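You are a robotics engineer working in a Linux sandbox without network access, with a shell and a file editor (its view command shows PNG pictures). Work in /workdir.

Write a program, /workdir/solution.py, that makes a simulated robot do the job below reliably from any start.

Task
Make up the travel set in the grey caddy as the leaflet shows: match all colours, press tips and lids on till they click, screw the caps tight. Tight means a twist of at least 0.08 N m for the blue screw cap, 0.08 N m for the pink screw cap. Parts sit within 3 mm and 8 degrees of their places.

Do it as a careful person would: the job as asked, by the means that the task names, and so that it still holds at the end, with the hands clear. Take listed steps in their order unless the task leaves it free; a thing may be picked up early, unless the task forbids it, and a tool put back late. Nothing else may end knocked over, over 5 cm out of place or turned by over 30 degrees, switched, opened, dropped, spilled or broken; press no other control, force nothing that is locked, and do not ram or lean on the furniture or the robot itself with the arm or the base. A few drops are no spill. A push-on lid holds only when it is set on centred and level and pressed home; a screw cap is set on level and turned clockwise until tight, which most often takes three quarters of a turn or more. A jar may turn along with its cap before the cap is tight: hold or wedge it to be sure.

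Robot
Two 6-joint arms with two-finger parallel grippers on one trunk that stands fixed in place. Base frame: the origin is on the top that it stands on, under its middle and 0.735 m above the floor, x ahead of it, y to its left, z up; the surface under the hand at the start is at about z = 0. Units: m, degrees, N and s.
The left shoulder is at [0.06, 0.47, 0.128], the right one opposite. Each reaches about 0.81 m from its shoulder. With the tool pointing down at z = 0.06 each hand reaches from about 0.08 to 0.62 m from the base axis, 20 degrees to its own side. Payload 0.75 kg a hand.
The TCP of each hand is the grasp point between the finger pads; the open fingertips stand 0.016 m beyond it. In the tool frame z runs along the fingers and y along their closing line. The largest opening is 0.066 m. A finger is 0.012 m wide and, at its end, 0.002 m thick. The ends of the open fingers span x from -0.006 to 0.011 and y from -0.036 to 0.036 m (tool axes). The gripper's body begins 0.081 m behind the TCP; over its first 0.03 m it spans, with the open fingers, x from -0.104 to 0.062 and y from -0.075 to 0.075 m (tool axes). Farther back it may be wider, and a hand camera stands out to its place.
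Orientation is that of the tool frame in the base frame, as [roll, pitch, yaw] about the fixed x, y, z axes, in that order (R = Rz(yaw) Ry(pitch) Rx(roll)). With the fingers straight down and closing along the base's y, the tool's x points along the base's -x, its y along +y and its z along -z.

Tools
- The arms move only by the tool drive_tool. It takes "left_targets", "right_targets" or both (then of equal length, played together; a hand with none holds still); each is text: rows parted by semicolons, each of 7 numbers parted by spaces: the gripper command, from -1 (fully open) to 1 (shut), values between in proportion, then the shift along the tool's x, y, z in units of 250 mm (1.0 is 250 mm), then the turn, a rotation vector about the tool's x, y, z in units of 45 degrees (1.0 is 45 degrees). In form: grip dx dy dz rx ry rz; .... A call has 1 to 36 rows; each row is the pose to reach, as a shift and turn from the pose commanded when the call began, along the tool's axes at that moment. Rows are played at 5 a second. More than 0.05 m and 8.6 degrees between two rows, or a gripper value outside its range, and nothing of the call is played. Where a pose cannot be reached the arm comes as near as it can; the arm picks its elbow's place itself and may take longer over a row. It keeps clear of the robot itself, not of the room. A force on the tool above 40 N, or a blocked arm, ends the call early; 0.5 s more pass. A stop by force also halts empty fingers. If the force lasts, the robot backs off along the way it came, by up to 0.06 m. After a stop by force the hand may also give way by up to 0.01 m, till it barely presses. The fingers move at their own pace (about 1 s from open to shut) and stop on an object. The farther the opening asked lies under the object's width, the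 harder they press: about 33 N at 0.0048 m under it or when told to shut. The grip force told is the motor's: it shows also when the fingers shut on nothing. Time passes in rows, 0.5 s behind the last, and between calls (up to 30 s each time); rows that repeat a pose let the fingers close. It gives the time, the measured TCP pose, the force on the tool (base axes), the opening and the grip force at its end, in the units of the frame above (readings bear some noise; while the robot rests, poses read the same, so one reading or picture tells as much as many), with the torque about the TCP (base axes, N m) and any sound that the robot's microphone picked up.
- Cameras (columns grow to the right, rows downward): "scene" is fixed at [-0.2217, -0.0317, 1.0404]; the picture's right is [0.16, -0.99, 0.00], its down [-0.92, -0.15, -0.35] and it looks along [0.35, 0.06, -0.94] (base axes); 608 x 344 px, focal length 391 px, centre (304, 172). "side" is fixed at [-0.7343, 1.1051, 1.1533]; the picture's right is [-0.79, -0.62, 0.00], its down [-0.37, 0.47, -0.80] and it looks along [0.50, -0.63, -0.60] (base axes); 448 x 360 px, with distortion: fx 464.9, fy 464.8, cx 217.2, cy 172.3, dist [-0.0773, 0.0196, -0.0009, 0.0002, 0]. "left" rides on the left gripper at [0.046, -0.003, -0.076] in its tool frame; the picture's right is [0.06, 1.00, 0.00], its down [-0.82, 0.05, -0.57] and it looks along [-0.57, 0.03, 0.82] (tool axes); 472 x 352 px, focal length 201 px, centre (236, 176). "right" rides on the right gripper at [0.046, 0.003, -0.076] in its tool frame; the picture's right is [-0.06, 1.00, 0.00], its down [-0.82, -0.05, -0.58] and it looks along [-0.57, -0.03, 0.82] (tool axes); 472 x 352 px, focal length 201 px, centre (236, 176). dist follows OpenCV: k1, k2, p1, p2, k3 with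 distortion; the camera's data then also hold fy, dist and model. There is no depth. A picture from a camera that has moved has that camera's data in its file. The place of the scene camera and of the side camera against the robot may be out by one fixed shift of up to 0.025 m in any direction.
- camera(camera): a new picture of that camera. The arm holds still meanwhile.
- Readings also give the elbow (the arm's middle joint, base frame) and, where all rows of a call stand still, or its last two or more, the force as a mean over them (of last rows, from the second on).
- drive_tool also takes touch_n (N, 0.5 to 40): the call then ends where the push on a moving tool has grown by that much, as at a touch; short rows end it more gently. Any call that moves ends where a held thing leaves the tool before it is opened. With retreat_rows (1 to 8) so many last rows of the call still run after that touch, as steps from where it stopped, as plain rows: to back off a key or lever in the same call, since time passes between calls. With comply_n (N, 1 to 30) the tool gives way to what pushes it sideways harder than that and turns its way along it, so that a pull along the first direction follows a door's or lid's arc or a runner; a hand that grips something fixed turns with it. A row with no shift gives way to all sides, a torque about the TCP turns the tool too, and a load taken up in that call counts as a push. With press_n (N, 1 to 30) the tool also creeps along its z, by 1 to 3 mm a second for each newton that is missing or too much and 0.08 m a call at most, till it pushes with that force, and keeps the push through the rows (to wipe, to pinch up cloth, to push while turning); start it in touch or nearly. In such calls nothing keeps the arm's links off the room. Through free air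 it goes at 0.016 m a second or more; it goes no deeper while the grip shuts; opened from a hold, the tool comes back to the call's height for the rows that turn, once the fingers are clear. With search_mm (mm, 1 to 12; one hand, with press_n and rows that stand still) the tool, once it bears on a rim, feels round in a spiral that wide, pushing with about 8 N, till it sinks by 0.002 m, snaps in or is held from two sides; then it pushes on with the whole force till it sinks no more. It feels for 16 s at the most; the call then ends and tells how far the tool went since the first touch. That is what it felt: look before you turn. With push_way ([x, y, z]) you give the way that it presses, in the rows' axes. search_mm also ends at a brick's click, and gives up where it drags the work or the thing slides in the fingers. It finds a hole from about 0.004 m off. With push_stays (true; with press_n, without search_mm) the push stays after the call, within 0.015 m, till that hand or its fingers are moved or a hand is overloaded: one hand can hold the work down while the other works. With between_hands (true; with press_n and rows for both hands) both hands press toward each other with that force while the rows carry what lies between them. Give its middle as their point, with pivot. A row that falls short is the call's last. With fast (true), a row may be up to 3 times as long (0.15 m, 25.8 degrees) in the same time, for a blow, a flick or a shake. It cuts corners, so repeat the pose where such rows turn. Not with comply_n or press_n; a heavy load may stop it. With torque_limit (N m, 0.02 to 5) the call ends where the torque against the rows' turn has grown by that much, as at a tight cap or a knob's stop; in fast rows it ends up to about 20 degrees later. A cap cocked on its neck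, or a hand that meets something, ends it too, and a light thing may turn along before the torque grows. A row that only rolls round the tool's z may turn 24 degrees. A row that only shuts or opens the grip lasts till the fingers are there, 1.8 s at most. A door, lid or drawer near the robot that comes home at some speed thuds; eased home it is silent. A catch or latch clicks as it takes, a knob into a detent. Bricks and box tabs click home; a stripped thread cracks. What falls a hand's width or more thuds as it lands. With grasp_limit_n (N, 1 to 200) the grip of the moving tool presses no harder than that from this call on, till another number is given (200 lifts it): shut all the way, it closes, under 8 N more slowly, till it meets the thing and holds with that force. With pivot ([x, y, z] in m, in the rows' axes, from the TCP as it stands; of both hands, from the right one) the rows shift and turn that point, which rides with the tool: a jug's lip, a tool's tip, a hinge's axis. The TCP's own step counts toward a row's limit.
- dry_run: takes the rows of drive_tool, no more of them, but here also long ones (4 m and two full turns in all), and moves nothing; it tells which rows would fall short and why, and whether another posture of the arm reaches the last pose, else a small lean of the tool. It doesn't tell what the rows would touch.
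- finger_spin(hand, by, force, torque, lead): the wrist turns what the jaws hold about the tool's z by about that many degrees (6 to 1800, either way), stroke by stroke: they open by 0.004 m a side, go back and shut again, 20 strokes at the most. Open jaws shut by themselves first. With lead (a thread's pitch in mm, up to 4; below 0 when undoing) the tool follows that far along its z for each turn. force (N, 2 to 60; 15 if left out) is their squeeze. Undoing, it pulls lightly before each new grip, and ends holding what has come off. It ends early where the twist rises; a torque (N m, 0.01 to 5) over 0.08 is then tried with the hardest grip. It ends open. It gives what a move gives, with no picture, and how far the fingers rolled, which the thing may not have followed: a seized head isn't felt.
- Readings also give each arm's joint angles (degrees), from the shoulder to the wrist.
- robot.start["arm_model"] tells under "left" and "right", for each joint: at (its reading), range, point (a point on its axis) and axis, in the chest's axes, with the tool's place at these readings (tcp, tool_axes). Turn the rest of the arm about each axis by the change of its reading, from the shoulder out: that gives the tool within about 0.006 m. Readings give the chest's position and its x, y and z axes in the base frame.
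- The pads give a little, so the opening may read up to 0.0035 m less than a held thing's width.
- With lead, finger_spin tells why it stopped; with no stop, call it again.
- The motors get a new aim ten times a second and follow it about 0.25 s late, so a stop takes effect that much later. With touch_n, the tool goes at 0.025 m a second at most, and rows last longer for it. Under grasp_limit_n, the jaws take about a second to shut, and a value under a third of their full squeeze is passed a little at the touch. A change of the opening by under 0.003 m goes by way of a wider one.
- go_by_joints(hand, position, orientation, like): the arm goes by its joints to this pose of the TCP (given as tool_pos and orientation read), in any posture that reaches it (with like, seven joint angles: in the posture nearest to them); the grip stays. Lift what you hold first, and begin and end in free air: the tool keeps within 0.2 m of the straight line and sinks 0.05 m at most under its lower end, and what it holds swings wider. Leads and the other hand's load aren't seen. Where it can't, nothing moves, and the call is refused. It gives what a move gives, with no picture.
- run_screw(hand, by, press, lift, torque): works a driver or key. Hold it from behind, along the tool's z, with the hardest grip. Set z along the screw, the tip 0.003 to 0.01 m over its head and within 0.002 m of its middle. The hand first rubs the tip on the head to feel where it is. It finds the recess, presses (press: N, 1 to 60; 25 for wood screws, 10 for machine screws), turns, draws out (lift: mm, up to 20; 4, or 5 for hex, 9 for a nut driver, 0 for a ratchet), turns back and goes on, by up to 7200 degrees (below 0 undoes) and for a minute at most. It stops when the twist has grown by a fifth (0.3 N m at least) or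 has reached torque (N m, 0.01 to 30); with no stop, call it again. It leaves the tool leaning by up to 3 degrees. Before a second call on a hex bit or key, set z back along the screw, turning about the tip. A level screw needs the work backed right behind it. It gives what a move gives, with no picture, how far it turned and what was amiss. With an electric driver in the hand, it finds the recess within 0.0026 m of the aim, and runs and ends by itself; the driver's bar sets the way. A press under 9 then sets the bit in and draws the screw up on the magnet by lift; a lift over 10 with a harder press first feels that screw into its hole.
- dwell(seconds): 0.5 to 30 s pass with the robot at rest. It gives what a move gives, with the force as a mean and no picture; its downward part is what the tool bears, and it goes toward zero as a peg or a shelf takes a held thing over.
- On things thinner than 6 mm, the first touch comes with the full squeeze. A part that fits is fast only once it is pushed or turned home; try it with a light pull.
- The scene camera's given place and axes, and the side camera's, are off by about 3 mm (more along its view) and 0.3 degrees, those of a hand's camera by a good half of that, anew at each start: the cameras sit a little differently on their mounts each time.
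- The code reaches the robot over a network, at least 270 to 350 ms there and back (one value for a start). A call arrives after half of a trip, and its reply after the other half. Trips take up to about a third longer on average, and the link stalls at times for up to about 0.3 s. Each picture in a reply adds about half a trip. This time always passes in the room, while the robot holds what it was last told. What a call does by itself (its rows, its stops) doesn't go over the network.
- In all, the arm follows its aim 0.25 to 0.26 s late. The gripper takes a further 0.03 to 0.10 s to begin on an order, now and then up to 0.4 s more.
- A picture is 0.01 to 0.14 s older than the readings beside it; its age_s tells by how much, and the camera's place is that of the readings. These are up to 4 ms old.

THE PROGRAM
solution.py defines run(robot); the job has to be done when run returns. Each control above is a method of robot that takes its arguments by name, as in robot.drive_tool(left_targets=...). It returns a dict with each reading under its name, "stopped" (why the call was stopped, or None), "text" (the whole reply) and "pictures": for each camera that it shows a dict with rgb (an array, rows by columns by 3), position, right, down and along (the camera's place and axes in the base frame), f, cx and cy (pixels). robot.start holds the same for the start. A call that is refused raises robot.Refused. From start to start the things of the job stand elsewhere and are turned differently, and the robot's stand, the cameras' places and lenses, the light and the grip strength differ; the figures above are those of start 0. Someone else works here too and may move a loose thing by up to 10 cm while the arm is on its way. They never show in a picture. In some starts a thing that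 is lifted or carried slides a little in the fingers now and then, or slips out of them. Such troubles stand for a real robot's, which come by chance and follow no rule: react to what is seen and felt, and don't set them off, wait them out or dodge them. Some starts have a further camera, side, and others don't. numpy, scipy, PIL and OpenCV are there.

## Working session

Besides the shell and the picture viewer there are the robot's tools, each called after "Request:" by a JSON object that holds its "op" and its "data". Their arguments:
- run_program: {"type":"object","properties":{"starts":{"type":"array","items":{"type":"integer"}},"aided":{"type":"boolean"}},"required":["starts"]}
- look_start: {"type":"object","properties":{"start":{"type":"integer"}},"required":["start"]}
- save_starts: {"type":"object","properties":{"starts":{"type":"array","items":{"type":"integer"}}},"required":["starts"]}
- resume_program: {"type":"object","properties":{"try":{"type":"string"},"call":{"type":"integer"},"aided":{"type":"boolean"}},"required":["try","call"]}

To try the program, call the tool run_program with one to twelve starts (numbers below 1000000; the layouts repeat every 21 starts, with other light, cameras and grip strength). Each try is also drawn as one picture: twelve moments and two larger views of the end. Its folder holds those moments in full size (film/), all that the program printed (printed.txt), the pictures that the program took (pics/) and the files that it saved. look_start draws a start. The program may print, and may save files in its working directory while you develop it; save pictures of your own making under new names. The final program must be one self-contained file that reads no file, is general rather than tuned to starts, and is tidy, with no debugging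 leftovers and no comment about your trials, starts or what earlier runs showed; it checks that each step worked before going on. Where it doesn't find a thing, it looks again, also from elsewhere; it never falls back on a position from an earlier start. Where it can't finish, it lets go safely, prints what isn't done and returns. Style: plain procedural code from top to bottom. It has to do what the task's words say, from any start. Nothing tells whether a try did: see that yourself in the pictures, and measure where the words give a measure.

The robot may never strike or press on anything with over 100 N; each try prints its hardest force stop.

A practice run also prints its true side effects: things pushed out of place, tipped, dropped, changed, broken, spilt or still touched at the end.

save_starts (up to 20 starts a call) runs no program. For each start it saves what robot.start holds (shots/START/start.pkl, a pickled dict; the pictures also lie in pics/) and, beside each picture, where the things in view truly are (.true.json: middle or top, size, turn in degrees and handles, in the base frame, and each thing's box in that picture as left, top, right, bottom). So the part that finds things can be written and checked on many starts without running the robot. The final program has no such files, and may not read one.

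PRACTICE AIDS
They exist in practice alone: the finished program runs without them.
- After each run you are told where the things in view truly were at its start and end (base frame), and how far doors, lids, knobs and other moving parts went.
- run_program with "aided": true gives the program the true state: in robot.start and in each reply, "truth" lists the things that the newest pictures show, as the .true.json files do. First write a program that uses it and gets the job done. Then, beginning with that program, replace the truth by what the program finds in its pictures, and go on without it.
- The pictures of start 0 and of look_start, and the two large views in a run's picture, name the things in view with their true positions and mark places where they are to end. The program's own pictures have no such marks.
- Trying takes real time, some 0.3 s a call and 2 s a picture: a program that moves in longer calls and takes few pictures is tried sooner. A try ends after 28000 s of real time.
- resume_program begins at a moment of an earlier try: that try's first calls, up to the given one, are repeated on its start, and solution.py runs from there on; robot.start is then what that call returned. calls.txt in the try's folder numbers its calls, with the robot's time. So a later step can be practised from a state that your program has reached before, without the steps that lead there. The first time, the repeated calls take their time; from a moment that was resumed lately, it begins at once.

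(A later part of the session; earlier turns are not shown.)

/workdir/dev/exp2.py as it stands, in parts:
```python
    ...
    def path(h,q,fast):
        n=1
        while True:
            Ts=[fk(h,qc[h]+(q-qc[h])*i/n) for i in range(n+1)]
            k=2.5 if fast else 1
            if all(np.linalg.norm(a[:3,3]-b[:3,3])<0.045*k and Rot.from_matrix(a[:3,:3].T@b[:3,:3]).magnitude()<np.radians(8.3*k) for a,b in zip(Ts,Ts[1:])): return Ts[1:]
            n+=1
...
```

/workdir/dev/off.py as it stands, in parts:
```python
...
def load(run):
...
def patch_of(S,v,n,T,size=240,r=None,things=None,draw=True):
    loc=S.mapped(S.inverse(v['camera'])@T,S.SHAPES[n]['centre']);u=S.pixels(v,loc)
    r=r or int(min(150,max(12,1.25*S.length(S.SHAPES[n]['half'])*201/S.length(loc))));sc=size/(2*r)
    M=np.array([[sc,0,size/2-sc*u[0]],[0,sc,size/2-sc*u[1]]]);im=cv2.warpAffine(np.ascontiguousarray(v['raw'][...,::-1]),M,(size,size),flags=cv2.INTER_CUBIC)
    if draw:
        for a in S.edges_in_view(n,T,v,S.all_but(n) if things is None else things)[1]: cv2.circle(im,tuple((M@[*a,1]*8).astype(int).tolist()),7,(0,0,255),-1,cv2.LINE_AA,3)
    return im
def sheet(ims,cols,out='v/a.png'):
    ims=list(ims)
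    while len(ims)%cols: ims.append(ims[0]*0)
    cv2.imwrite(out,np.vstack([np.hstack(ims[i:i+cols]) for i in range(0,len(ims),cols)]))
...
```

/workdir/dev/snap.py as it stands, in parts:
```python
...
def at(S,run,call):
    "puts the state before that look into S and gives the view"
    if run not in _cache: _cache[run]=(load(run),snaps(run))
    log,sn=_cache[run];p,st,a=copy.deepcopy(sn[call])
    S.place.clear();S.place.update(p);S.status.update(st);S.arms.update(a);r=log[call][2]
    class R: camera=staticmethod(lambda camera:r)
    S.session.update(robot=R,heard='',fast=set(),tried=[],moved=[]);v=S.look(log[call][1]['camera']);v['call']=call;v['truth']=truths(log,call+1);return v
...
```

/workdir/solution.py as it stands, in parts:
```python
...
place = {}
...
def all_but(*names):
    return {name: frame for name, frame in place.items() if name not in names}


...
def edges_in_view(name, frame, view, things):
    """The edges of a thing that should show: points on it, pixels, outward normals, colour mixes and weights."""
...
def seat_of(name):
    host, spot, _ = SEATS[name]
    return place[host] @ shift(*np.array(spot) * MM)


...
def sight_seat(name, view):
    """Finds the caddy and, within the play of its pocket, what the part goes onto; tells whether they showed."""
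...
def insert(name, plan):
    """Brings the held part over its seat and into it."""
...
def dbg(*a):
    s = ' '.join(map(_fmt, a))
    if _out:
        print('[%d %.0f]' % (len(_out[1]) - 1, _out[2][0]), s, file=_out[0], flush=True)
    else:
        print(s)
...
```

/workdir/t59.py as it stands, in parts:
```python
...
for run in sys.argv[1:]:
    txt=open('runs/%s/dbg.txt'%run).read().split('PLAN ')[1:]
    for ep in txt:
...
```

```bash
cd /workdir && grep -v "caddy False\|  host\|trim\|review" runs/020_start5/dbg.txt | awk '/PLAN blue tip/{p=1} p' | head -150 | cut -c1-200
```

```text
[108 167] PLAN blue tip cost=4.29 hand=left slant=1.47 spin=0.00 opening=0.03 release=0.02 turn=4.19 (0 17 2 11) from [235.0 40.6 6.5] 104.00
[112 182]   loose blue tip 0.88 48.93 [-0.0 0.4 0.2 -0.1 -0.0 0.1] tilt 104.02
[114 184]   loose blue tip 0.88 103.15 [-0.1 0.0 0.0 0.1 0.0 -0.2] tilt 104.07
[116 186]   loose blue tip 0.85 157.07 [-0.1 0.0 0.1 0.1 -0.0 0.1] tilt 104.17
[117 188]   gripped 0.00
[117 188] TROUBLE blue tip the fingers have missed the blue tip
[119 192] ==  pink tip loose
[119 192] PLAN pink tip cost=0.04 hand=left slant=0.00 spin=6.02 opening=0.03 release=0.02 turn=-1.57 (0 15.50 3 11) from [238.9 144.3 20.8] 3.27
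[123 198]   loose pink tip 0.87 43.77 [-0.0 0.2 0.3 -0.9 -0.3 -0.1] tilt 3.94
[125 200]   loose pink tip 0.85 90.17 [0.0 -0.2 0.8 -0.7 0.9 -0.1] tilt 3.38
[128 203]   loose pink tip 0.80 131.66 [-0.1 0.0 -0.5 -0.2 -0.0 -0.0] tilt 3.52
[129 205]   gripped 9.00
[129 205]   hold [-0.3 0.0 0.8 -0.0 -0.0 0.1]
[131 207]   held pink tip 0.57 24.58 [0.3 0.1 0.0 0.0 0.0 -0.0]
[133 212]   held pink tip 0.40 17.32 [0.2 0.1 0.0 0.0 -0.0 -0.0]
[133 212]   way [-0.2 1.0 0.0] [0.2 -1.0 -0.0]
[135 215]   held pink tip 0.31 13.51 [0.3 -0.0 0.0 -0.0 -0.0 0.0]
[137 218]   hover [-1.8 -0.0 2.4 -0.1 13.0 -0.4]
[138 220]   dip [-0.2 1.1 -1.8 0.2 12.9 -0.3] 1.80
[139 221]   dip [0.4 0.7 -3.7 0.1 12.6 -0.1] 2.10
[140 223]   dip [-0.2 0.5 -3.8 0.1 12.7 -0.1] 2.60
[141 225]   slide [3.0 0.7 -4.2 0.3 12.7 0.0] 2.50
[142 227]   straight [2.8 0.5 -4.2 0.2 -0.3 -0.2] 1.70
[143 228]   sink [-0.2 -0.7 -1.9 -0.0 0.3 0.0] -0.80
[146 232]   held pink tip 0.32 13.88 [0.3 0.1 0.0 -0.0 -0.0 -0.0]
[149 236]   hover [-1.7 -0.5 3.6 0.4 12.8 -0.1]
[150 238]   dip [-0.7 -0.9 -3.6 0.2 12.7 -0.1] 0.90
[151 239]   dip [-0.7 -0.8 -3.7 0.2 12.7 -0.1] 1.30
[152 241]   dip [-1.5 -0.8 -4.3 0.2 12.9 -0.1] 3.50
[153 242]   slide [1.6 -0.0 -4.3 0.2 12.5 0.0] 2.20
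[154 245]    > drive_tool heard: snap
[154 245]   straight [1.1 -0.0 -5.5 0.1 -0.4 -0.0] 0.00
[155 246]   sink [-0.5 -0.3 -4.5 -0.0 0.0 -0.1] -1.70
[159 251]   in seat pink tip 0.50 23.72 free 25.33 [0.2 -0.9 2.1 0.4 -5.8 0.1] [0.0 -0.1 2.5 0.2 -0.1 0.0]
[159 251]   TRUTH pink tip done in caddy [-1.6 24.0] (0.07 0.09) yaw -18.00 tilt 0
[159 251] ==  blue tip lost
[162 254]   in seat blue tip 0.61 35.58 free 38.28 [0.2 -0.2 0.7 -2.1 -1.4 -0.1] [0.2 -0.3 2.8 -0.3 -0.3 0.0]
[162 254]   TRUTH blue tip started in caddy [-113.2 105.0] (-0.01 0.02) yaw -81.00 tilt 105
[162 254] ==  blue tip started
[167 266]   in seat blue tip 0.44 21.61 free 29.67 [-0.7 -1.4 3.9 -0.3 11.3 -0.1] [-0.3 -0.6 0.5 0.4 -0.1 -0.0]
[169 268]   in seat blue tip 0.44 21.60 free 30.68 [-0.7 -1.4 3.9 -0.2 11.2 -0.1] [-0.4 -0.7 0.4 0.4 -0.1 -0.0]
[169 268]   in seat blue tip 0.40 21.25 free 26.89 [-0.8 -1.1 1.6 -0.4 14.1 -0.4] [0.2 -0.5 -1.1 0.6 0.2 0.0]
[173 272]   in seat blue tip 0.44 21.60 free 28.54 [-0.7 -1.4 3.8 -0.2 11.2 -0.1] [-0.4 -0.7 0.5 0.4 -0.1 -0.0]
[173 272]   in seat blue tip 0.40 21.25 free 26.89 [-0.8 -1.1 1.6 -0.5 14.1 -0.4] [0.2 -0.5 -1.1 0.6 0.2 0.0]
[173 272]   in seat blue tip 0.29 16.34 free 25.70 [0.4 -1.3 0.8 8.2 -0.1 0.0] [-0.2 -0.1 -1.6 0.1 -0.3 0.0]
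[174 275]   gripped 0.00
[174 275] TROUBLE blue tip the fingers have missed the blue tip
[176 278] ==  blue tip lost
[179 280]   in seat blue tip 0.31 10.56 free 16.46 [0.3 0.4 -0.2 -6.3 4.9 -0.7] [0.3 0.3 4.5 -0.2 0.2 -0.0]
[179 280]   hunt blue tip [171.6 4.3 40.0] ([251.1 61.1 9.1] 0.61 0.32 15.58 1)
[182 284]   hunt blue tip [251.1 61.1 9.1] ([251.9 63.5 7.2] 0.89 0.39 58.12 2)
[182 284]   TRUTH blue tip loose in caddy [-113.2 105.0] (-0.01 0.02) yaw -81.00 tilt 105
[182 284] ==  blue tip loose
[182 284] PLAN blue tip cost=4.68 hand=left slant=1.47 spin=0.00 opening=0.03 release=0.02 turn=4.19 (0 17 2 11) from [251.9 63.5 7.2] 103.99
[187 302]   loose blue tip 0.80 44.14 [-0.0 0.5 -0.3 0.0 0.1 -0.3] tilt 104.04
[189 304]   loose blue tip 0.80 93.33 [0.1 0.2 -0.5 0.0 0.0 -0.1] tilt 104.06
[191 306]   loose blue tip 0.78 143.07 [-0.1 -0.1 0.3 0.1 0.0 -0.1] tilt 104.15
[192 308]   gripped 9.40
[192 308]   hold [-0.5 0.0 -1.4 -0.0 -0.2 -0.0]
[194 310]   held blue tip 0.75 50.31 [1.1 0.2 0.0 -0.0 0.1 0.1]
[196 314]   held blue tip 0.59 39.04 [0.8 0.1 0.0 -0.0 -0.0 0.1]
[196 314] TROUBLE blue tip the caddy does not show
[199 320]   held blue tip 0.65 43.46 [1.4 0.2 0.1 0.0 0.1 0.0]
[202 325]   down [0.8 0.5 -0.2 -0.3 -0.1 0.2] 2.60
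[206 329] ==  blue tip loose
[206 329] PLAN blue tip cost=6.53 hand=left slant=-1.88 spin=3.14 opening=0.03 release=0.02 turn=0.00 stop=[308.4 320.0 9.4 104.0] (0 17 2 11) from [252.8 65.2 6.3] 104.33
[210 344]   loose blue tip 0.91 46.97 [-0.5 0.4 -0.3 -0.4 0.0 0.1] tilt 103.97
[212 346]   loose blue tip 0.79 85.22 [0.2 0.1 -0.7 0.0 0.0 -0.2] tilt 103.98
[214 348]   loose blue tip 0.79 134.75 [0.0 -0.1 0.5 -0.0 -0.0 0.1] tilt 103.96
[215 350]   gripped 9.40
[215 350]   hold [1.5 0.0 -1.5 0.1 -0.1 0.0]
[217 352]   held blue tip 0.17 9.13 [-0.2 -0.1 -0.0 0.0 -0.0 -0.0]
[217 352]   SLID 0.57 31.27 [-3.7 0.2 0.9 -0.0 0.0 0.9]
[219 357]   held blue tip 0.48 26.03 [0.0 0.1 -0.0 -0.0 0.0 0.1]
[222 363]   down [-0.9 0.5 -1.9 0.1 0.0 0.0] 0.90
[223 364]   down [-0.7 0.3 -2.2 0.0 -0.1 0.0] 7.10
[227 368]   TRUTH blue tip loose in caddy [-367.9 180.4] (-0.01 0.02) yaw 19.00 tilt 104
[227 368] ==  blue tip loose
[227 368] PLAN blue tip cost=4.33 hand=left slant=1.47 spin=0.00 opening=0.03 release=0.02 turn=4.19 (0 17 2 11) from [322.4 320.4 6.3] 103.88
[231 375]   loose blue tip 0.82 46.21 [-0.3 -0.0 0.5 0.1 0.1 0.2] tilt 104.05
[233 378]   loose blue tip 0.80 94.44 [-0.1 0.0 -0.3 -0.0 0.1 -0.2] tilt 104.11
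[236 381]   loose blue tip 0.80 147.73 [0.1 -0.0 0.3 -0.0 0.1 -0.1] tilt 104.19
[237 383]   gripped 9.40
[237 383]   hold [-0.7 -0.0 -0.3 -0.0 0.1 -0.0]
[239 385]   held blue tip 0.77 50.79 [0.9 0.1 0.0 -0.0 0.2 -0.0]
[241 389]   held blue tip 0.68 44.41 [0.6 0.0 0.0 0.0 -0.0 0.0]
[241 389] TROUBLE blue tip the caddy does not show
[244 395]   held blue tip 0.79 53.06 [1.3 0.1 0.1 -0.0 0.1 0.0]
[247 400]   down [1.0 1.5 -0.8 -0.1 -0.3 -0.2] 3.90
[251 405] ==  blue tip loose
[251 405] PLAN blue tip cost=5.42 hand=left slant=-1.26 spin=3.14 opening=0.03 release=0.02 turn=-2.09 (0 17 2 11) from [323.1 322.0 6.4] 104.37
[255 412]   loose blue tip 0.63 35.49 [-0.3 0.2 -0.1 -0.0 -0.3 -0.1] tilt 103.99
[257 414]   loose blue tip 0.63 73.79 [-0.5 -0.0 -0.4 0.0 0.0 0.2] tilt 104.00
[262 420]   loose blue tip 0.66 122.33 [0.1 0.1 0.0 0.0 0.1 0.0] tilt 104.08
[263 422]   gripped 9.40
[263 422]   hold [0.1 -0.0 0.6 -0.1 0.3 0.0]
[265 423]   held blue tip 0.63 34.36 [-1.0 0.2 -0.1 0.0 -0.1 0.1]
[267 429]   held blue tip 0.56 30.78 [-1.0 0.5 -0.1 -0.0 -0.1 -0.0]
[267 429]   way [0.2 -1.0 0.0] [0.2 -1.0 -0.0]
[270 432]   held blue tip 0.34 17.81 [-0.3 0.3 -0.0 -0.0 0.0 -0.0]
[270 432]   SLID 0.62 32.80 [-3.0 0.6 4.9 -0.0 0.0 0.0]
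[272 436]   hover [-1.5 0.2 3.2 0.1 13.0 0.4]
[273 437]   dip [-3.8 -0.1 -4.8 1.1 13.4 -0.8] 4.40
[274 439]   slide [0.3 1.2 -3.9 0.5 13.5 -0.1] 0.40
[275 441]   straight [-0.3 0.4 -4.2 0.7 0.2 -0.1] 2.60
[276 443]   sink [-0.2 0.3 -4.6 0.4 0.2 -0.0] 4.30
[277 444]   press 7 [-0.8 3.1 -4.4 0.6 -1.4 -1.4] 16.10
[281 449]   in seat blue tip 0.28 11.46 free 26.73 [1.7 3.0 2.9 -10.0 5.3 -0.1] [0.3 0.1 -1.4 -0.1 0.1 -0.0]
[281 449]   TRUTH blue tip lost in caddy [-104.8 12.8] (-0.01 0.02) yaw -59.00 tilt 105
[281 449] ==  blue tip lost
[284 453]   in seat blue tip 0.37 12.56 free 19.26 [-0.0 1.2 0.7 -8.2 -0.9 0.0] [0.1 0.2 -1.5 -0.3 0.1 -0.0]
[284 453]   hunt blue tip [169.9 9.3 40.1] ([160.1 55.7 8.8] 0.65 0.88 22.66 1)
[287 457]   in seat blue tip 0.30 8.02 free 9.95 [-1.5 0.7 -3.4 2.7 -5.8 0.3] [-0.1 0.0 -2.5 -0.0 -0.0 0.0]
[287 457]   hunt blue tip [160.1 55.7 8.8] ([159.8 54.7 7.8] 0.78 0.95 63.08 2)
[287 457]   TRUTH blue tip loose in caddy [-104.8 12.8] (-0.01 0.02) yaw -59.00 tilt 105
[287 457] ==  blue tip loose
[287 457] PLAN blue cap cost=6.43 hand=left slant=-1.26 spin=3.14 opening=0.03 release=0.03 turn=0.00 stop=[308.2 310.1 11.4 90.0] (0 19 4 23) from [186.9 54.5 9.2] 89.17
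[291 464]   loose blue cap 1.00 76.29 [-0.5 0.5 0.8 -0.9 -0.1 -0.3] tilt 89.97
[293 466]   loose blue cap 0.93 144.92 [0.2 0.3 0.3 0.0 0.0 0.3] tilt 89.95
[295 468]   loose blue cap 0.96 228.80 [-0.0 0.2 0.2 0.0 0.0 -0.1] tilt 89.91
[296 470]   gripped 21.20
[296 470]   hold [1.3 -0.0 -0.8 0.2 0.2 -0.1]
[298 471]   held blue cap 0.81 66.00 [-0.5 0.1 0.0 0.0 0.1 0.0]
[300 475]   held blue cap 0.91 73.50 [-0.5 0.1 0.1 -0.0 0.2 -0.2]
[303 481]   down [-0.1 0.5 -1.1 0.3 0.1 -0.4] 4.60
[307 486]   TRUTH blue tip loose in caddy [-104.8 12.8] (-0.01 0.02) yaw -55.00 tilt 104
[307 486] ==  blue tip loose
[307 486] PLAN blue tip cost=4.01 hand=left slant=1.47 spin=0.00 opening=0.03 release=0.02 turn=4.19 (0 17 2 11) from [160.1 55.2 7.8] 103.92
[311 493]   loose blue tip 0.78 43.64 [0.0 0.0 -1.4 -0.1 -0.0 -0.2] tilt 104.00
[313 495]   loose blue tip 0.68 80.15 [-0.2 0.1 -0.2 -0.0 -0.1 -0.3] tilt 104.02
[315 497]   loose blue tip 0.64 118.02 [-0.1 0.0 -0.3 -0.0 -0.0 -0.1] tilt 104.05
[316 499]   gripped 9.40
[316 499]   hold [-2.4 -0.0 -1.8 0.0 -0.1 0.0]
[318 501]   held blue tip 0.31 19.46 [0.3 0.3 0.0 -0.0 0.0 -0.0]
[318 501]   SLID 0.74 48.58 [3.0 0.2 -0.9 -0.0 0.1 0.4]
[320 505]   held blue tip 0.49 32.44 [0.1 -0.1 0.0 0.0 -0.0 0.0]
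[320 505]   way [0.2 -1.0 0.0] [0.2 -1.0 -0.0]
[323 508]   held blue tip 0.66 44.04 [0.3 -0.1 0.0 0.0 -0.0 0.0]
[326 513]   hover [-1.9 -0.3 3.1 0.1 13.2 -0.2]
[327 515]   dip [-3.8 -0.6 -0.5 0.7 13.0 -0.3] 5.00
[328 516]   slide [-0.7 -0.2 -2.8 0.2 13.7 0.2] 1.50
[329 519]   straight [-1.3 0.3 -4.6 0.5 0.4 0.1] 1.70
[330 520]   sink [-0.8 0.7 -5.3 0.5 0.3 0.1] 1.90
[331 522]    > drive_tool heard: snap
[331 522]   press 7 [-0.3 2.9 -6.3 0.6 -0.7 -0.6] 12.00
[335 526]   TRUTH blue tip done in caddy [-55.6 24.0] (0.07 0.09) yaw 0.00 tilt 0
[335 526] CHECKPOINT blue tip call 335
[335 526] ==  blue cap loose
[335 526] PLAN blue cap cost=2.35 hand=left slant=0.84 spin=0.00 opening=0.04 release=0.03 turn=3.93 (0 19 4 23) from [320.0 320.0 9.9] 89.81
[339 534]   loose blue cap 1.00 69.73 [-0.0 -0.0 0.7 -0.2 0.2 -0.3] tilt 89.98
```

```bash
cd /workdir && grep -v "caddy False\|  host\|trim\|review\|  loose\|twist" runs/020_start5/dbg.txt | awk '/CHECKPOINT blue tip/{p=1} p' | head -120 | cut -c1-170
```

```text
[335 526] CHECKPOINT blue tip call 335
[335 526] ==  blue cap loose
[335 526] PLAN blue cap cost=2.35 hand=left slant=0.84 spin=0.00 opening=0.04 release=0.03 turn=3.93 (0 19 4 23) from [320.0 320.0 9.9] 89.81
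[344 540]   gripped 21.20
[344 540]   hold [1.0 -0.0 -1.4 0.2 -0.0 0.1]
[346 542]   held blue cap 0.97 73.39 [0.1 0.2 -0.0 0.0 -0.1 -0.1]
[348 546]   held blue cap 0.82 61.79 [-0.0 0.1 -0.1 0.0 -0.1 -0.0]
[348 546]   way [-0.2 1.0 0.0] [0.2 -1.0 -0.0]
[352 551]   held blue cap 0.70 52.78 [-0.1 0.1 -0.0 0.0 -0.1 -0.0]
[353 553]   hover [-3.2 0.8 15.0 0.6 6.0 0.3]
[354 554]   dip [-3.6 0.2 14.7 -0.1 7.1 -0.1] 25.30
[355 556]   slide [-6.1 1.3 15.0 -0.3 7.2 -0.3] 21.70
[356 558]   straight [-5.8 0.5 14.9 -0.1 2.3 0.4] 21.40
[357 560]   sink [-6.9 1.4 14.9 -0.0 3.0 0.2] 27.20
[360 563]   held blue cap 0.74 55.77 [-0.1 0.1 -0.0 0.0 -0.1 -0.0]
[360 563]   hover [-2.4 0.8 14.9 -0.8 5.2 0.3]
[361 565]   dip [-3.8 0.9 14.8 -0.2 7.0 -0.4] 23.80
[362 567]   slide [-6.3 0.9 15.2 -0.0 7.2 -0.2] 22.40
[363 569]   straight [-6.6 1.1 14.8 0.1 2.5 0.1] 23.30
[364 571]   sink [-8.3 2.1 15.2 0.5 3.1 0.2] 27.50
[367 574]   held blue cap 0.80 60.28 [-0.1 0.1 -0.1 0.0 -0.1 -0.1]
[367 574]   hover [-3.3 -1.6 14.9 -0.0 6.9 0.5]
[368 576]   dip [-3.4 -1.6 14.4 -0.5 6.9 0.0] 27.70
[369 578]   slide [-4.4 -2.0 14.8 -0.6 6.5 0.0] 23.30
[370 580]   straight [-4.6 -2.0 14.3 -0.8 1.8 0.2] 24.90
[371 582]   sink [-5.9 -3.0 14.4 -1.1 2.5 0.1] 29.10
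[374 584]   held blue cap 0.76 57.26 [-0.1 0.0 -0.1 0.0 -0.1 -0.1]
[374 584]   hover [-3.5 -2.3 14.7 -0.4 6.4 0.3]
[375 587]   dip [-3.4 -2.2 14.5 -0.9 6.7 -0.1] 29.50
[376 589]   slide [-4.0 -2.6 14.5 -0.9 6.5 0.2] 23.90
[377 591]   straight [-3.9 -2.8 14.2 -1.3 1.7 -0.2] 25.70
[378 592]   sink [-5.4 -3.2 14.2 -1.3 2.6 0.2] 30.00
[381 595]   held blue cap 0.70 52.75 [-0.1 -0.0 -0.1 -0.0 -0.1 0.1]
[381 595]   hover [-3.2 1.2 14.9 0.3 5.2 0.2]
[382 598]   dip [-5.4 2.7 14.6 1.1 6.7 0.1] 32.10
[383 600]   slide [-5.8 2.5 14.7 1.0 7.0 0.0] 26.20
[384 602]   straight [-5.4 3.0 14.2 1.1 2.0 -0.0] 27.40
[385 603]   sink [-6.5 4.6 14.0 1.7 2.3 0.4] 32.40
[386 605] TROUBLE blue cap the blue cap does not go in
[389 610]   held blue cap 0.89 67.28 [-0.2 0.1 0.0 0.0 0.0 -0.3]
[392 616]   down [-0.1 0.7 -0.0 0.0 -0.1 -0.3] 7.00
[396 620] ==  pink cap lost
[399 624]   hunt pink cap [217.6 237.0 23.4] ([218.9 237.2 24.7] 1.00 0.69 37.86 1)
[402 628]   hunt pink cap [217.6 237.0 23.4] ([218.8 237.3 24.4] 1.00 0.81 87.69 2)
[402 628]   TRUTH pink cap loose in caddy [-286.7 76.0] (0.01 0.04) yaw -53.00 tilt 0
[402 628] ==  pink cap loose
[402 628] PLAN pink cap cost=0.01 hand=left slant=0.00 spin=0.00 opening=0.04 release=0.03 turn=0.26 (0 21 8 23) from [218.8 237.3 24.4] 0.03
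[412 643]   gripped 20.90
[412 643]   hold [-0.5 -0.0 1.1 0.0 0.1 0.4]
[414 645]   held pink cap 0.88 66.34 [-0.1 0.1 -0.0 -0.0 0.1 0.0]
[416 649]   held pink cap 0.83 62.66 [0.0 0.1 -0.1 -0.0 0.1 0.0]
[416 649]   way [-0.2 1.0 0.0] [0.2 -1.0 -0.0]
[419 653]   held pink cap 0.66 50.17 [-0.1 0.1 -0.0 -0.0 0.1 0.0]
[423 658]   hover [1.7 0.4 3.5 -0.1 4.8 -0.2]
[424 660]   dip [1.4 1.1 -2.1 0.1 5.1 -0.1] 2.80
[425 662]   slide [-0.8 0.7 0.0 0.2 5.2 -0.1] -1.30
[426 664]   straight [-0.2 1.1 -0.5 0.3 0.2 0.1] -1.10
[427 666]   sink [-0.5 -0.0 -6.0 -0.1 0.4 0.1] -0.30
[431 670]   in seat pink cap 0.60 38.51 free 49.36 [2.5 1.4 1.7 6.4 -11.9 -0.4] [-0.1 -0.3 4.8 -0.4 -0.6 -0.0]
[431 670]   TRUTH pink cap started in caddy [-1.6 24.0] (0.07 0.10) yaw -60.00 tilt 0
[431 670] ==  pink cap started
[431 670] SCREW pink cap left 76.45 13
[435 677]   in seat pink cap 0.60 39.55 free 60.66 [-0.5 -2.4 0.6 -15.3 3.1 -0.2] [0.2 0.2 5.6 -0.5 -0.0 0.0]
[437 679]   in seat pink cap 0.60 39.55 free 60.67 [-0.5 -2.4 0.6 -15.3 3.1 -0.3] [0.2 0.2 5.6 -0.5 -0.0 0.0]
[437 679]   in seat pink cap 0.61 43.91 free 58.33 [-0.5 -1.6 0.2 -13.4 3.4 -0.2] [0.2 0.4 5.3 -1.0 -0.2 0.0]
[440 683]   in seat pink cap 0.60 39.57 free 60.69 [-0.5 -2.6 0.9 -15.3 3.0 -0.3] [0.2 0.3 5.3 -0.7 0.0 0.0]
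[440 683]   in seat pink cap 0.63 45.13 free 58.36 [-0.4 -1.6 0.1 -13.5 3.3 -0.6] [0.2 0.4 5.3 -1.0 -0.2 0.0]
[440 683]   in seat pink cap 0.62 47.61 free 52.47 [-0.2 -0.7 -0.2 -9.4 2.7 -1.7] [0.1 0.6 5.6 -1.0 -0.1 -0.0]
[441 685]   gripped 20.90
[441 685]   hold [0.2 -0.0 -1.1 -0.0 -0.1 0.1]
[461 719]   gripped 21.40
[461 719]   hold [1.1 0.0 -1.7 -0.0 0.3 -0.2]
[482 754]   gripped 21.20
[482 754]   hold [-0.7 -0.0 0.2 -0.0 -0.1 0.1]
[491 766]   in seat pink cap 0.58 37.50 free 48.31 [-1.7 1.4 0.7 7.5 10.0 0.8] [0.0 -0.1 -0.8 -0.0 0.1 -0.0]
[491 766]   tight True -0.00
[491 766]   TRUTH pink cap done in caddy [-1.6 24.0] (0.06 0.09) yaw -62.00 tilt 0
[491 766] ==  blue cap loose
[491 766] PLAN blue cap cost=2.75 hand=left slant=-0.84 spin=3.14 opening=0.04 release=0.03 turn=-2.09 (0 19 4 23) from [324.2 323.5 9.3] 90.28
[500 779]   gripped 21.20
[500 779]   hold [0.3 0.0 -2.2 0.0 0.3 -0.0]
[502 781]   held blue cap 0.88 61.43 [0.1 0.1 0.0 -0.0 0.1 -0.1]
[504 785]   held blue cap 0.61 42.54 [0.4 0.2 -0.0 -0.0 -0.0 -0.1]
[504 785]   way [-0.2 1.0 0.0] [0.2 -1.0 -0.0]
[508 790]   held blue cap 0.58 41.03 [0.3 0.2 -0.0 -0.0 -0.0 -0.1]
[508 790]   hover [0.0 1.2 15.8 0.1 8.3 0.2]
[509 792]   dip [-3.8 1.9 15.8 -0.4 6.9 -0.6] 17.10
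[510 794]   slide [-6.2 2.3 15.9 -0.0 6.8 -0.3] 16.80
[511 796]   straight [-6.1 1.6 15.9 -0.1 2.0 -0.4] 17.50
[512 798]   sink [-7.5 1.8 15.6 -0.1 2.8 -0.3] 22.90
[515 801]   held blue cap 0.59 41.34 [0.4 0.1 -0.0 -0.0 -0.1 -0.0]
[516 804]   hover [-5.4 0.5 16.5 0.5 6.6 0.4]
[517 805]   dip [-4.8 1.1 16.1 -0.0 7.0 -0.4] 23.80
[518 807]   slide [-6.3 0.5 16.0 0.3 6.9 0.0] 20.30
[519 809]   straight [-7.1 0.4 15.4 -0.0 2.4 0.2] 22.70
[520 811]   sink [-7.5 1.1 15.5 0.1 2.7 -0.1] 29.20
[523 814]   held blue cap 0.55 38.89 [0.4 0.1 -0.0 -0.0 -0.1 -0.1]
[523 814]   hover [-2.8 -1.2 16.0 -0.7 6.8 0.1]
[524 816]   dip [-2.6 -2.0 15.6 -0.9 6.7 0.2] 25.80
[525 818]   slide [-4.7 -2.2 15.5 -0.7 6.7 0.1] 23.50
[526 820]   straight [-4.2 -2.3 15.5 -1.4 1.7 -0.0] 20.80
[527 822]   sink [-5.7 -2.8 15.1 -1.5 2.4 0.1] 30.90
[530 825]   held blue cap 0.64 45.06 [0.5 0.1 -0.0 -0.0 -0.1 -0.1]
[530 825]   hover [-2.5 -2.4 15.5 -0.5 6.8 0.4]
[531 827]   dip [-2.4 -2.1 15.5 -1.5 6.6 -0.6] 25.80
[532 829]   slide [-3.7 -2.9 15.6 -1.0 6.6 0.1] 25.80
[533 831]   straight [-3.6 -3.0 15.6 -1.2 1.9 0.4] 23.40
[534 832]   sink [-5.8 -3.7 15.1 -1.4 2.5 0.4] 32.00
[537 835]   held blue cap 0.58 41.03 [0.6 0.1 -0.0 0.0 -0.0 0.0]
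[537 835]   hover [-2.7 -0.0 15.4 1.1 6.2 0.1]
[538 838]   dip [-4.0 1.5 15.1 0.8 7.2 -0.3] 31.70
[539 840]   slide [-5.4 2.0 15.2 1.0 6.5 0.2] 27.60
[540 842]   straight [-5.4 2.2 14.8 1.2 1.8 0.5] 27.60
[541 843]   sink [-6.5 4.5 13.7 1.5 2.3 0.4] 31.70
[542 845] TROUBLE blue cap the blue cap does not go in
[545 850]   held blue cap 0.51 36.08 [1.3 -0.2 0.0 0.0 -0.1 0.0]
[545 850]   SLID 0.96 74.40 [1.0 0.1 -1.5 -0.0 -8.0 -1.0]
[548 856]   down [-0.5 -0.1 0.1 0.1 -0.1 -0.4] 6.10
[552 860] ==  blue cap loose
[552 860] PLAN blue cap cost=4.11 hand=left slant=1.26 spin=0.00 opening=0.04 release=0.03 turn=3.93 (0 19 4 23) from [318.5 319.8 10.2] 89.33
```

```bash
cd /workdir && grep -v "caddy False\|  host\|trim\|review\|  loose\|twist" runs/020_start5/dbg.txt | awk '/^\[552 /{p=1} p' | grep -v "held\|in seat" | head -70 | cut -c1-170; python - <<'E'
import pickle
log,_=pickle.load(open('runs/020_start5/log.pkl','rb'))
last=None
for i,e in enumerate(log):
    for t in e[2].get('truth') or []:
        if t['name'] in('blue dropper tip',):
            k=(tuple(t['centre']),t.get('tilt',0))
            if k!=last and i>300: print(i,k,end='; ')
            last=k
E
```

```text
[552 860] ==  blue cap loose
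[552 860] PLAN blue cap cost=4.11 hand=left slant=1.26 spin=0.00 opening=0.04 release=0.03 turn=3.93 (0 19 4 23) from [318.5 319.8 10.2] 89.33
[561 873]   gripped 21.20
[561 873]   hold [-0.5 -0.0 -2.0 0.1 -0.1 0.0]
[565 880] TROUBLE blue cap the caddy does not show
[571 891]   down [0.3 1.3 -0.4 0.1 -0.0 -0.4] 8.50
[575 896] ==  blue cap loose
[575 896] PLAN blue cap cost=4.28 hand=left slant=-1.26 spin=3.14 opening=0.04 release=0.03 turn=-2.09 (0 21 8 23) from [319.0 320.8 11.3] 89.66
[584 908]   gripped 21.20
[584 908]   hold [-0.6 -0.0 -0.7 -0.2 0.2 0.1]
[588 914]   way [-0.2 1.0 0.0] [0.2 -1.0 -0.0]
[593 921]   hover [-1.6 0.9 15.0 -0.0 6.3 -0.2]
[594 923]   dip [-1.3 0.8 14.4 -0.3 7.3 -0.6] 19.50
[595 925]   slide [-5.5 0.8 14.8 -0.2 7.3 -0.5] 16.90
[596 927]   straight [-4.7 0.9 14.7 -0.4 2.4 -0.3] 12.20
[597 929]   sink [-5.5 2.0 12.5 0.5 2.5 -0.4] 21.10
[600 932]   SLID 0.76 61.50 [1.8 0.1 -5.0 0.0 -0.1 -0.6]
[600 932]   hover [-1.2 -1.1 17.0 0.2 4.4 0.9]
[601 934]   dip [-2.4 0.5 16.3 -0.3 7.5 -0.1] 19.90
[602 936]   slide [-5.4 0.5 15.9 0.2 7.6 -0.3] 18.60
[603 938]   straight [-4.7 0.8 16.0 -0.2 2.4 -0.2] 13.40
[604 940]   sink [-4.3 5.4 2.4 0.3 1.8 -0.7] 11.20
[605 941]    > drive_tool heard: pop
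[607 942]   SLID 0.59 48.00 [4.3 -0.3 4.3 0.0 -0.0 3.3]
[608 944]   hover [1.8 0.4 4.1 0.0 4.8 -0.0]
[609 946]   dip [1.9 0.8 4.2 0.1 4.9 -0.2] 19.90
[610 948]   slide [1.1 -1.4 3.6 0.7 4.5 0.3] 18.40
[611 950]   straight [2.8 3.0 -9.4 -0.1 -1.2 -0.8] -2.00
[612 952]   sink [2.0 1.4 -9.8 0.1 -0.5 -0.4] 9.10
[616 956]   TRUTH blue cap lost in caddy [-154.7 77.7] (0.00 0.04) yaw 61.00 tilt 91
[616 956] ==  blue cap lost
[619 960]   hunt blue cap [172.0 8.8 43.5] ([223.7 105.5 19.4] 0.99 0.94 36.79 1)
[622 964]   hunt blue cap [223.7 105.5 19.4] ([223.6 105.5 20.1] 0.99 0.87 87.52 2)
[622 964]   TRUTH blue cap loose in caddy [-154.7 77.7] (0.00 0.04) yaw 61.00 tilt 91
[622 964] ==  blue cap loose
[622 964] PLAN blue cap cost=3.15 hand=left slant=1.26 spin=0.00 opening=0.03 release=0.03 turn=4.19 (0 21 8 23) from [223.6 105.5 20.1] 90.06
[631 976]   gripped 21.40
[631 976]   hold [0.4 0.0 -1.3 -0.1 0.2 -0.0]
[633 977]   SLID 0.72 78.71 [0.4 -0.0 0.3 -0.0 2.8 0.3]
[635 982]   SLID 0.74 81.17 [0.1 0.2 0.2 0.0 2.8 -0.6]
[635 982] TROUBLE blue cap the caddy does not show
[641 994]   down [0.2 0.9 -0.4 -0.0 -0.3 -0.3] 5.20
[645 999] ==  blue cap loose
[645 999] PLAN blue cap cost=4.34 hand=left slant=-1.26 spin=3.14 opening=0.03 release=0.03 turn=-2.09 (0 21 8 23) from [222.1 107.4 19.0] 90.72
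[655 1013]   gripped 20.90
[655 1013]   hold [1.3 -0.0 0.9 -0.1 0.0 0.0]
[659 1019]   way [-0.2 1.0 0.0] [0.2 -1.0 -0.0]
[667 1030]   hover [0.9 0.1 4.9 -0.1 4.8 -0.2]
[668 1032]   dip [3.0 0.9 -3.0 -0.6 4.8 -0.5] 3.90
[669 1034]   slide [-0.3 -0.6 -2.7 0.2 4.6 0.2] 0.60
[670 1036]   straight [0.8 0.5 -5.7 -0.5 -0.5 -0.2] -2.30
[671 1037]   sink [0.6 0.8 -7.5 -0.1 0.1 -0.1] 3.70
[675 1042]   TRUTH blue cap started in caddy [-55.6 24.0] (0.07 0.10) yaw -74.00 tilt 0
[675 1042] ==  blue cap started
[675 1042] SCREW blue cap left 77.64 13
[684 1054]   gripped 21.60
[684 1054]   hold [0.4 0.0 -2.2 -0.0 0.0 -0.2]
[702 1085]   gripped 21.20
[702 1085]   hold [0.2 0.0 0.5 -0.0 0.1 -0.1]
[720 1116]   gripped 20.90
[720 1116]   hold [-0.8 0.0 -0.3 0.0 -0.3 -0.0]
[731 1132]   tight True -0.00
[731 1132]   TRUTH blue cap done in caddy [-55.6 24.0] (0.06 0.09) yaw -74.00 tilt 0
[731 1132] CHECKPOINT blue cap call 731
[731 1132] ==  case loose
[731 1132] PLAN case cost=4.09 hand=right slant=-0.42 spin=0.79 opening=0.04 release=0.03 turn=0.00 stop=[340.0 -360.0 0.0 0.0] (18 13 3 24) from [165.5 -344.2 15.2] 13.3
[741 1155]   gripped 22.50
[741 1155]   hold [0.9 0.0 1.1 -0.0 -0.2 0.0]
[748 1167]   down [-1.2 0.3 -1.2 0.1 0.3 -0.7] 5.80
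[752 1172]   TRUTH case loose in caddy [313.2 182.6] (0.00 0.02) yaw 168.00 tilt 0
316 ((0.158, 0.053, 0.007), 106); 317 ((0.158, 0.054, 0.036), 106); 319 ((0.172, 0.004, 0.131), 15); 321 ((0.172, 0.006, 0.102), 15); 322 ((0.173, 0.006, 0.087), 15); 324 ((0.172, 0.005, 0.088), 14); 325 ((0.172, 0.003, 0.089), 14); 326 ((0.171, 0.004, 0.089), 14); 327 ((0.17, 0.006, 0.085), 14); 328 ((0.171, 0.003, 0.083), 15); 329 ((0.171, 0.006, 0.081), 2); 330 ((0.171, 0.006, 0.08), 2); 331 ((0.171, 0.008, 0.079), 1); 333 ((0.172, 0.006, 0.079), 0); 351 ((0.172, 0.003, 0.079), 3); 353 ((0.173, 0.002, 0.079), 4); 354 ((0.173, 0.002, 0.079), 5); 355 ((0.173, 0.0, 0.079), 7); 356 ((0.173, 0.001, 0.079), 6); 357 ((0.173, 0.0, 0.079), 7); 358 ((0.173, 0.002, 0.08), 4); 359 ((0.173, 0.006, 0.079), 1); 360 ((0.173, 0.005, 0.079), 1); 361 ((0.173, 0.004, 0.079), 2); 362 ((0.173, 0.003, 0.079), 4); 363 ((0.173, 0.002, 0.079), 4); 364 ((0.173, 0.001, 0.079), 5); 365 ((0.172, 0.003, 0.079), 3); 366 ((0.173, 0.005, 0.079), 2); 367 ((0.173, 0.005, 0.079), 1); 369 ((0.173, 0.004, 0.079), 3); 371 ((0.173, 0.003, 0.079), 4); 372 ((0.173, 0.005, 0.079), 1); 376 ((0.173, 0.004, 0.079), 2); 378 ((0.173, 0.003, 0.079), 3); 379 ((0.173, 0.007, 0.079), 1); 380 ((0.172, 0.007, 0.079), 1); 381 ((0.172, 0.006, 0.079), 1); 382 ((0.173, 0.004, 0.079), 2); 385 ((0.173, 0.003, 0.079), 3); 386 ((0.173, 0.005, 0.079), 1); 387 ((0.173, 0.006, 0.079), 0); 507 ((0.173, 0.003, 0.079), 3); 509 ((0.173, 0.0, 0.079), 7); 510 ((0.173, -0.001, 0.079), 9); 511 ((0.173, 0.0, 0.079), 7); 512 ((0.173, -0.001, 0.079), 8); 513 ((0.173, 0.006, 0.079), 0); 514 ((0.173, 0.008, 0.079), 2); 515 ((0.173, 0.009, 0.079), 2); 516 ((0.173, 0.008, 0.079), 2); 517 ((0.173, 0.007, 0.079), 2); 518 ((0.173, 0.006, 0.079), 1); 519 ((0.173, 0.005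, 0.079), 1); 520 ((0.173, 0.004, 0.079), 2); 521 ((0.173, 0.007, 0.079), 1); 524 ((0.174, 0.006, 0.079), 1); 525 ((0.173, 0.004, 0.079), 2); 527 ((0.173, 0.004, 0.079), 3); 528 ((0.173, 0.006, 0.079), 1); 531 ((0.173, 0.005, 0.079), 1); 532 ((0.173, 0.004, 0.079), 2); 534 ((0.173, 0.003, 0.079), 4); 535 ((0.173, 0.005, 0.079), 1); 536 ((0.173, 0.007, 0.079), 1); 538 ((0.173, 0.005, 0.079), 1); 539 ((0.173, 0.004, 0.079), 3); 540 ((0.173, 0.004, 0.079), 2); 541 ((0.173, 0.004, 0.079), 3); 542 ((0.173, 0.006, 0.079), 0); 592 ((0.173, 0.004, 0.079), 2); 594 ((0.173, 0.004, 0.079), 1); 595 ((0.174, 0.001, 0.079), 5); 596 ((0.174, 0.002, 0.079), 4); 597 ((0.174, 0.004, 0.079), 3); 598 ((0.173, 0.007, 0.079), 1); 599 ((0.173, 0.008, 0.079), 2); 601 ((0.172, 0.006, 0.079), 1); 602 ((0.173, 0.004, 0.079), 2); 603 ((0.173, 0.005, 0.079), 1); 604 ((0.175, 0.015, 0.08), 9); 605 ((0.177, 0.014, 0.082), 22); 606 ((0.18, 0.018, 0.081), 60); 607 ((0.18, 0.018, 0.081), 61); 608 ((0.203, 0.044, 0.014), 94); 609 ((0.158, 0.042, 0.007), 105); 670 ((0.16, 0.046, 0.007), 105); 900 ((0.164, 0.05, 0.007), 105); 
```

```bash
cd /workdir && cat t57.py dev/snap.py; grep -n "does not show" runs/020_start*/dbg.txt | cut -c1-90
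```

```text
import sys;sys.path.insert(0,'dev')
from snap import *
import solution as S
S.dbg=lambda *a:0
# t57.py name run:call ... : raw and overlay crops
name=sys.argv[1];ims=[]
for a in sys.argv[2:]:
    run,c=a.split(':');run='019_start'+run if len(run)<3 else run;v=at(S,run,int(c))
    for d in (0,1):
        im=patch_of(S,v,name,S.place[name],250,draw=d);cv2.putText(im,a[-7:],(4,16),0,0.5,(0,255,255),2);ims.append(im)
sheet(ims,6)
"State before each look of a run: from snap.pkl, or by replaying the log through the run's own program."
import copy,importlib.util,os,pickle,sys
sys.path.insert(0,'/workdir/dev')
from off import *
def snaps(run,program='/tmp/sol_mock.py'):
    f='/workdir/runs/%s/snap.pkl'%run
    if not os.path.exists(f):
        log=load(run);refs=pickle.load(open('runs/%s/log.pkl'%run,'rb'))[1]
        spec=importlib.util.spec_from_file_location('old',program);O=importlib.util.module_from_spec(spec);spec.loader.exec_module(O)
        O.dbg=lambda *a:0;out={}
        class R:
            class Refused(Exception): pass
            start=log[0][2];k=0
            def __getattr__(s,name):
                def call(**kw):
                    if refs and refs[0][0]==s.k+1 and refs[0][1]==name: raise s.Refused(refs.pop(0)[2])
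                    s.k+=1;assert log[s.k][0]==name,(s.k,name,log[s.k][0])
                    if name=='camera': out[s.k]=copy.deepcopy((O.place,O.status,O.arms))
                    return log[s.k][2]
                return call
        try: O._job(R())
        except AssertionError as e: print('diverged',e)
        pickle.dump(out,open(f,'wb'))
    return pickle.load(open(f,'rb'))
_cache={}
def at(S,run,call):
    "puts the state before that look into S and gives the view"
    if run not in _cache: _cache[run]=(load(run),snaps(run))
    log,sn=_cache[run];p,st,a=copy.deepcopy(sn[call])
    S.place.clear();S.place.update(p);S.status.update(st);S.arms.update(a);r=log[call][2]
    class R: camera=staticmethod(lambda camera:r)
    S.session.update(robot=R,heard='',fast=set(),tried=[],moved=[]);v=S.look(log[call][1]['camera']);v['call']=call;v['truth']=truths(log,call+1);return v
def looks(run):
    if run not in _cache: _cache[run]=(load(run),snaps(run))
    return sorted(_cache[run][1])
if __name__=='__main__':
    for run in sys.argv[1:]: print(run,len(snaps(run)))
runs/020_start2/dbg.txt:425:[358 562] TROUBLE case the caddy does not show
runs/020_start5/dbg.txt:195:[196 314] TROUBLE blue tip the caddy does not show
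runs/020_start5/dbg.txt:236:[241 389] TROUBLE blue tip the caddy does not show
runs/020_start5/dbg.txt:604:[565 880] TROUBLE blue cap the caddy does not show
runs/020_start5/dbg.txt:685:[635 982] TROUBLE blue cap the caddy does not show
runs/020_start6/dbg.txt:27:[62 104] TROUBLE blue bottle the caddy does not show
```

```bash
cd /workdir && cat > t61.py <<'E'
import sys;sys.path.insert(0,'dev')
from snap import *
import solution as S
from solution import *
S.dbg=lambda *a:0
# t61.py name run:call ... : whole pictures with the believed edges of name
name=sys.argv[1];ims=[]
for a in sys.argv[2:]:
    run,c=a.split(':');v=at(S,run,int(c));im=np.ascontiguousarray(v['raw'].copy())
    if name!='-':
        for p in edges_in_view(name,place[name],v,all_but(name))[1]: cv2.circle(im,(int(round(p[0])),int(round(p[1]))),1,(255,0,0),-1)
    cv2.putText(im,a[-10:],(4,16),0,0.5,(0,255,255),2);ims.append(im)
sheet(ims,3)
E
python t61.py caddy 020_start2:358 020_start5:196 020_start5:241 020_start5:565 020_start5:635 020_start6:62; grep -B3 "does not show" runs/020_start*/dbg.txt | grep "caddy [FT]" | cut -c1-120
```

```text
runs/020_start2/dbg.txt-[358 562]   caddy False 0.52 92.92 [0.7 0.5 -0.0 -0.1 0.3 -0.1]
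runs/020_start5/dbg.txt-[196 314]   caddy False 0.89 37.08 [-1.3 1.8 -0.4 0.2 0.2 0.4]
runs/020_start5/dbg.txt-[241 389]   caddy False 0.93 38.81 [-1.4 1.2 -0.5 0.1 0.2 0.4]
runs/020_start5/dbg.txt-[565 880]   caddy False 1.00 8.64 [0.1 0.3 -0.1 0.0 -0.0 0.1]
runs/020_start5/dbg.txt-[635 982]   caddy False 0.00 0.00 [0.0 0.0 0.0 0.0 0.0 0.0]
runs/020_start6/dbg.txt-[62 104]   caddy False 0.00 0.00 [0.0 0.0 0.0 0.0 0.0 0.0]
```

View /workdir/v/a.png

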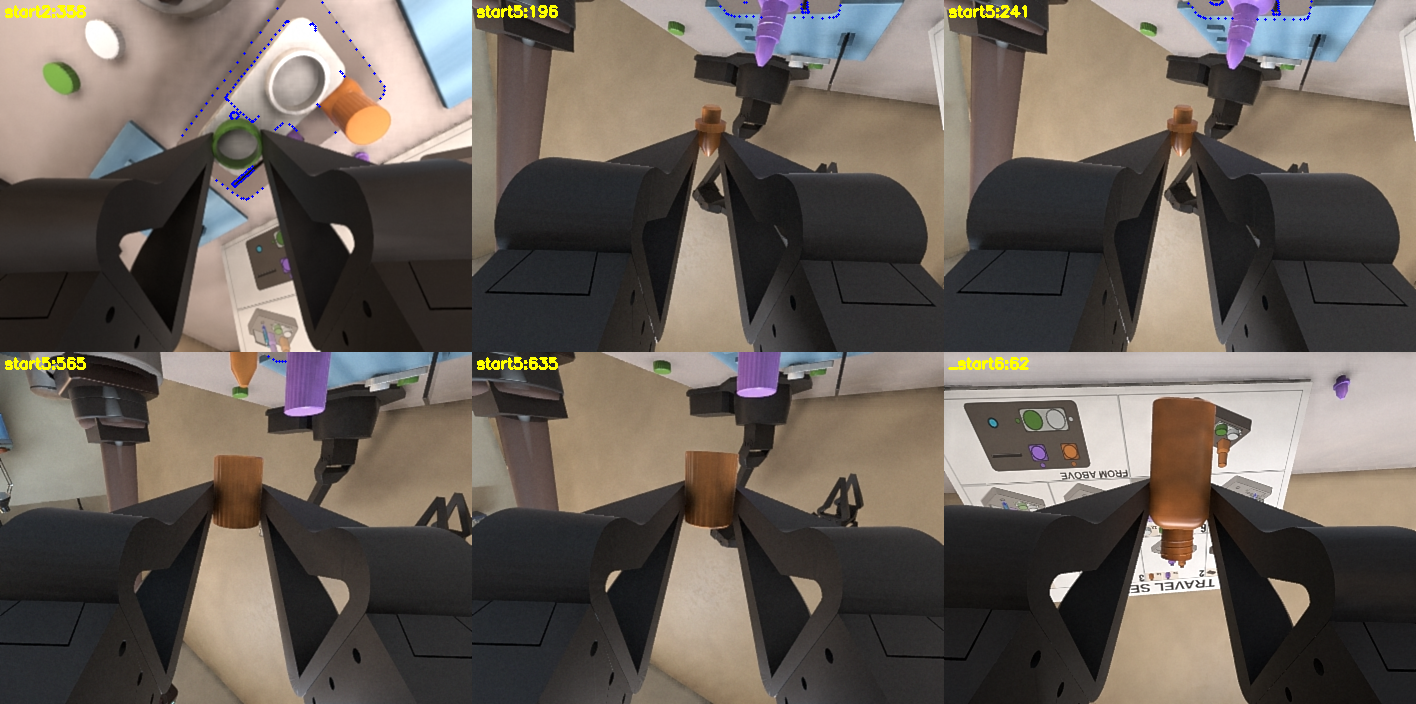

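```bash
cd /workdir && grep -n "def sheet" -A12 dev/off.py; grep -n "def patch_of" -A14 dev/off.py; sed -i 's/im=np.ascontiguousarray(v\[.raw.\].copy())/im=np.ascontiguousarray(v["raw"][...,::-1].copy())/' t61.py; cat > t62.py <<'E'
import sys,re;sys.path.insert(0,'dev')
from snap import *
import solution as S
from solution import *
S.dbg=lambda *a:0
# all looks in which a tip was judged in its seat
ims=[]
for run in sys.argv[1:]:
    seen=set()
    for m in re.finditer(r'\[(\d+) \d+\]   in seat (\w+ tip)',open('runs/%s/dbg.txt'%run).read()):
        c,n=int(m[1]),m[2]
        if (c,n) in seen or len(seen)>8: continue
        seen.add((c,n));v=at(S,run,c);sight_seat(n,v)
        im=patch_of(S,v,n,seat_of(n),150,draw=0);t=v['truth'][n]
        cv2.putText(im,'%s:%d %d'%(run[-1],c,t['centre'][2]>0.07),(2,12),0,0.4,(0,255,255),1);ims.append(im)
sheet(ims,9)
E
python t62.py 020_start1 020_start2 020_start5 020_start6 019_start0 019_start3
```

```text
63:def sheet(ims,cols,out='v/a.png'):
64-    ims=list(ims)
65-    while len(ims)%cols: ims.append(ims[0]*0)
66-    cv2.imwrite(out,np.vstack([np.hstack(ims[i:i+cols]) for i in range(0,len(ims),cols)]))
67-def closeups(S,runs,kind,near=0.17):
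68-    "yields run, name, views near the part (while it stood where it first stood), truth frame, truth"
69-    for run in runs:
70-        log,V=calibrated(S,run);tr=truths(log,V[13]['call']+1)
71-        for n,t in tr.items():
72-            if not n.endswith(kind): continue
73-            T=true_frame(S,t,tr);c=S.mapped(T,S.SHAPES[n]['centre']);vs=[]
74-            for v in V:
75-                now=truths(log,v['call']+1).get(n)
56:def patch_of(S,v,n,T,size=240,r=None,things=None,draw=True):
57-    loc=S.mapped(S.inverse(v['camera'])@T,S.SHAPES[n]['centre']);u=S.pixels(v,loc)
58-    r=r or int(min(150,max(12,1.25*S.length(S.SHAPES[n]['half'])*201/S.length(loc))));sc=size/(2*r)
59-    M=np.array([[sc,0,size/2-sc*u[0]],[0,sc,size/2-sc*u[1]]]);im=cv2.warpAffine(np.ascontiguousarray(v['raw'][...,::-1]),M,(size,size),flags=cv2.INTER_CUBIC)
60-    if draw:
61-        for a in S.edges_in_view(n,T,v,S.all_but(n) if things is None else things)[1]: cv2.circle(im,tuple((M@[*a,1]*8).astype(int).tolist()),7,(0,0,255),-1,cv2.LINE_AA,3)
62-    return im
63-def sheet(ims,cols,out='v/a.png'):
64-    ims=list(ims)
65-    while len(ims)%cols: ims.append(ims[0]*0)
66-    cv2.imwrite(out,np.vstack([np.hstack(ims[i:i+cols]) for i in range(0,len(ims),cols)]))
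67-def closeups(S,runs,kind,near=0.17):
68-    "yields run, name, views near the part (while it stood where it first stood), truth frame, truth"
69-    for run in runs:
70-        log,V=calibrated(S,run);tr=truths(log,V[13]['call']+1)
```

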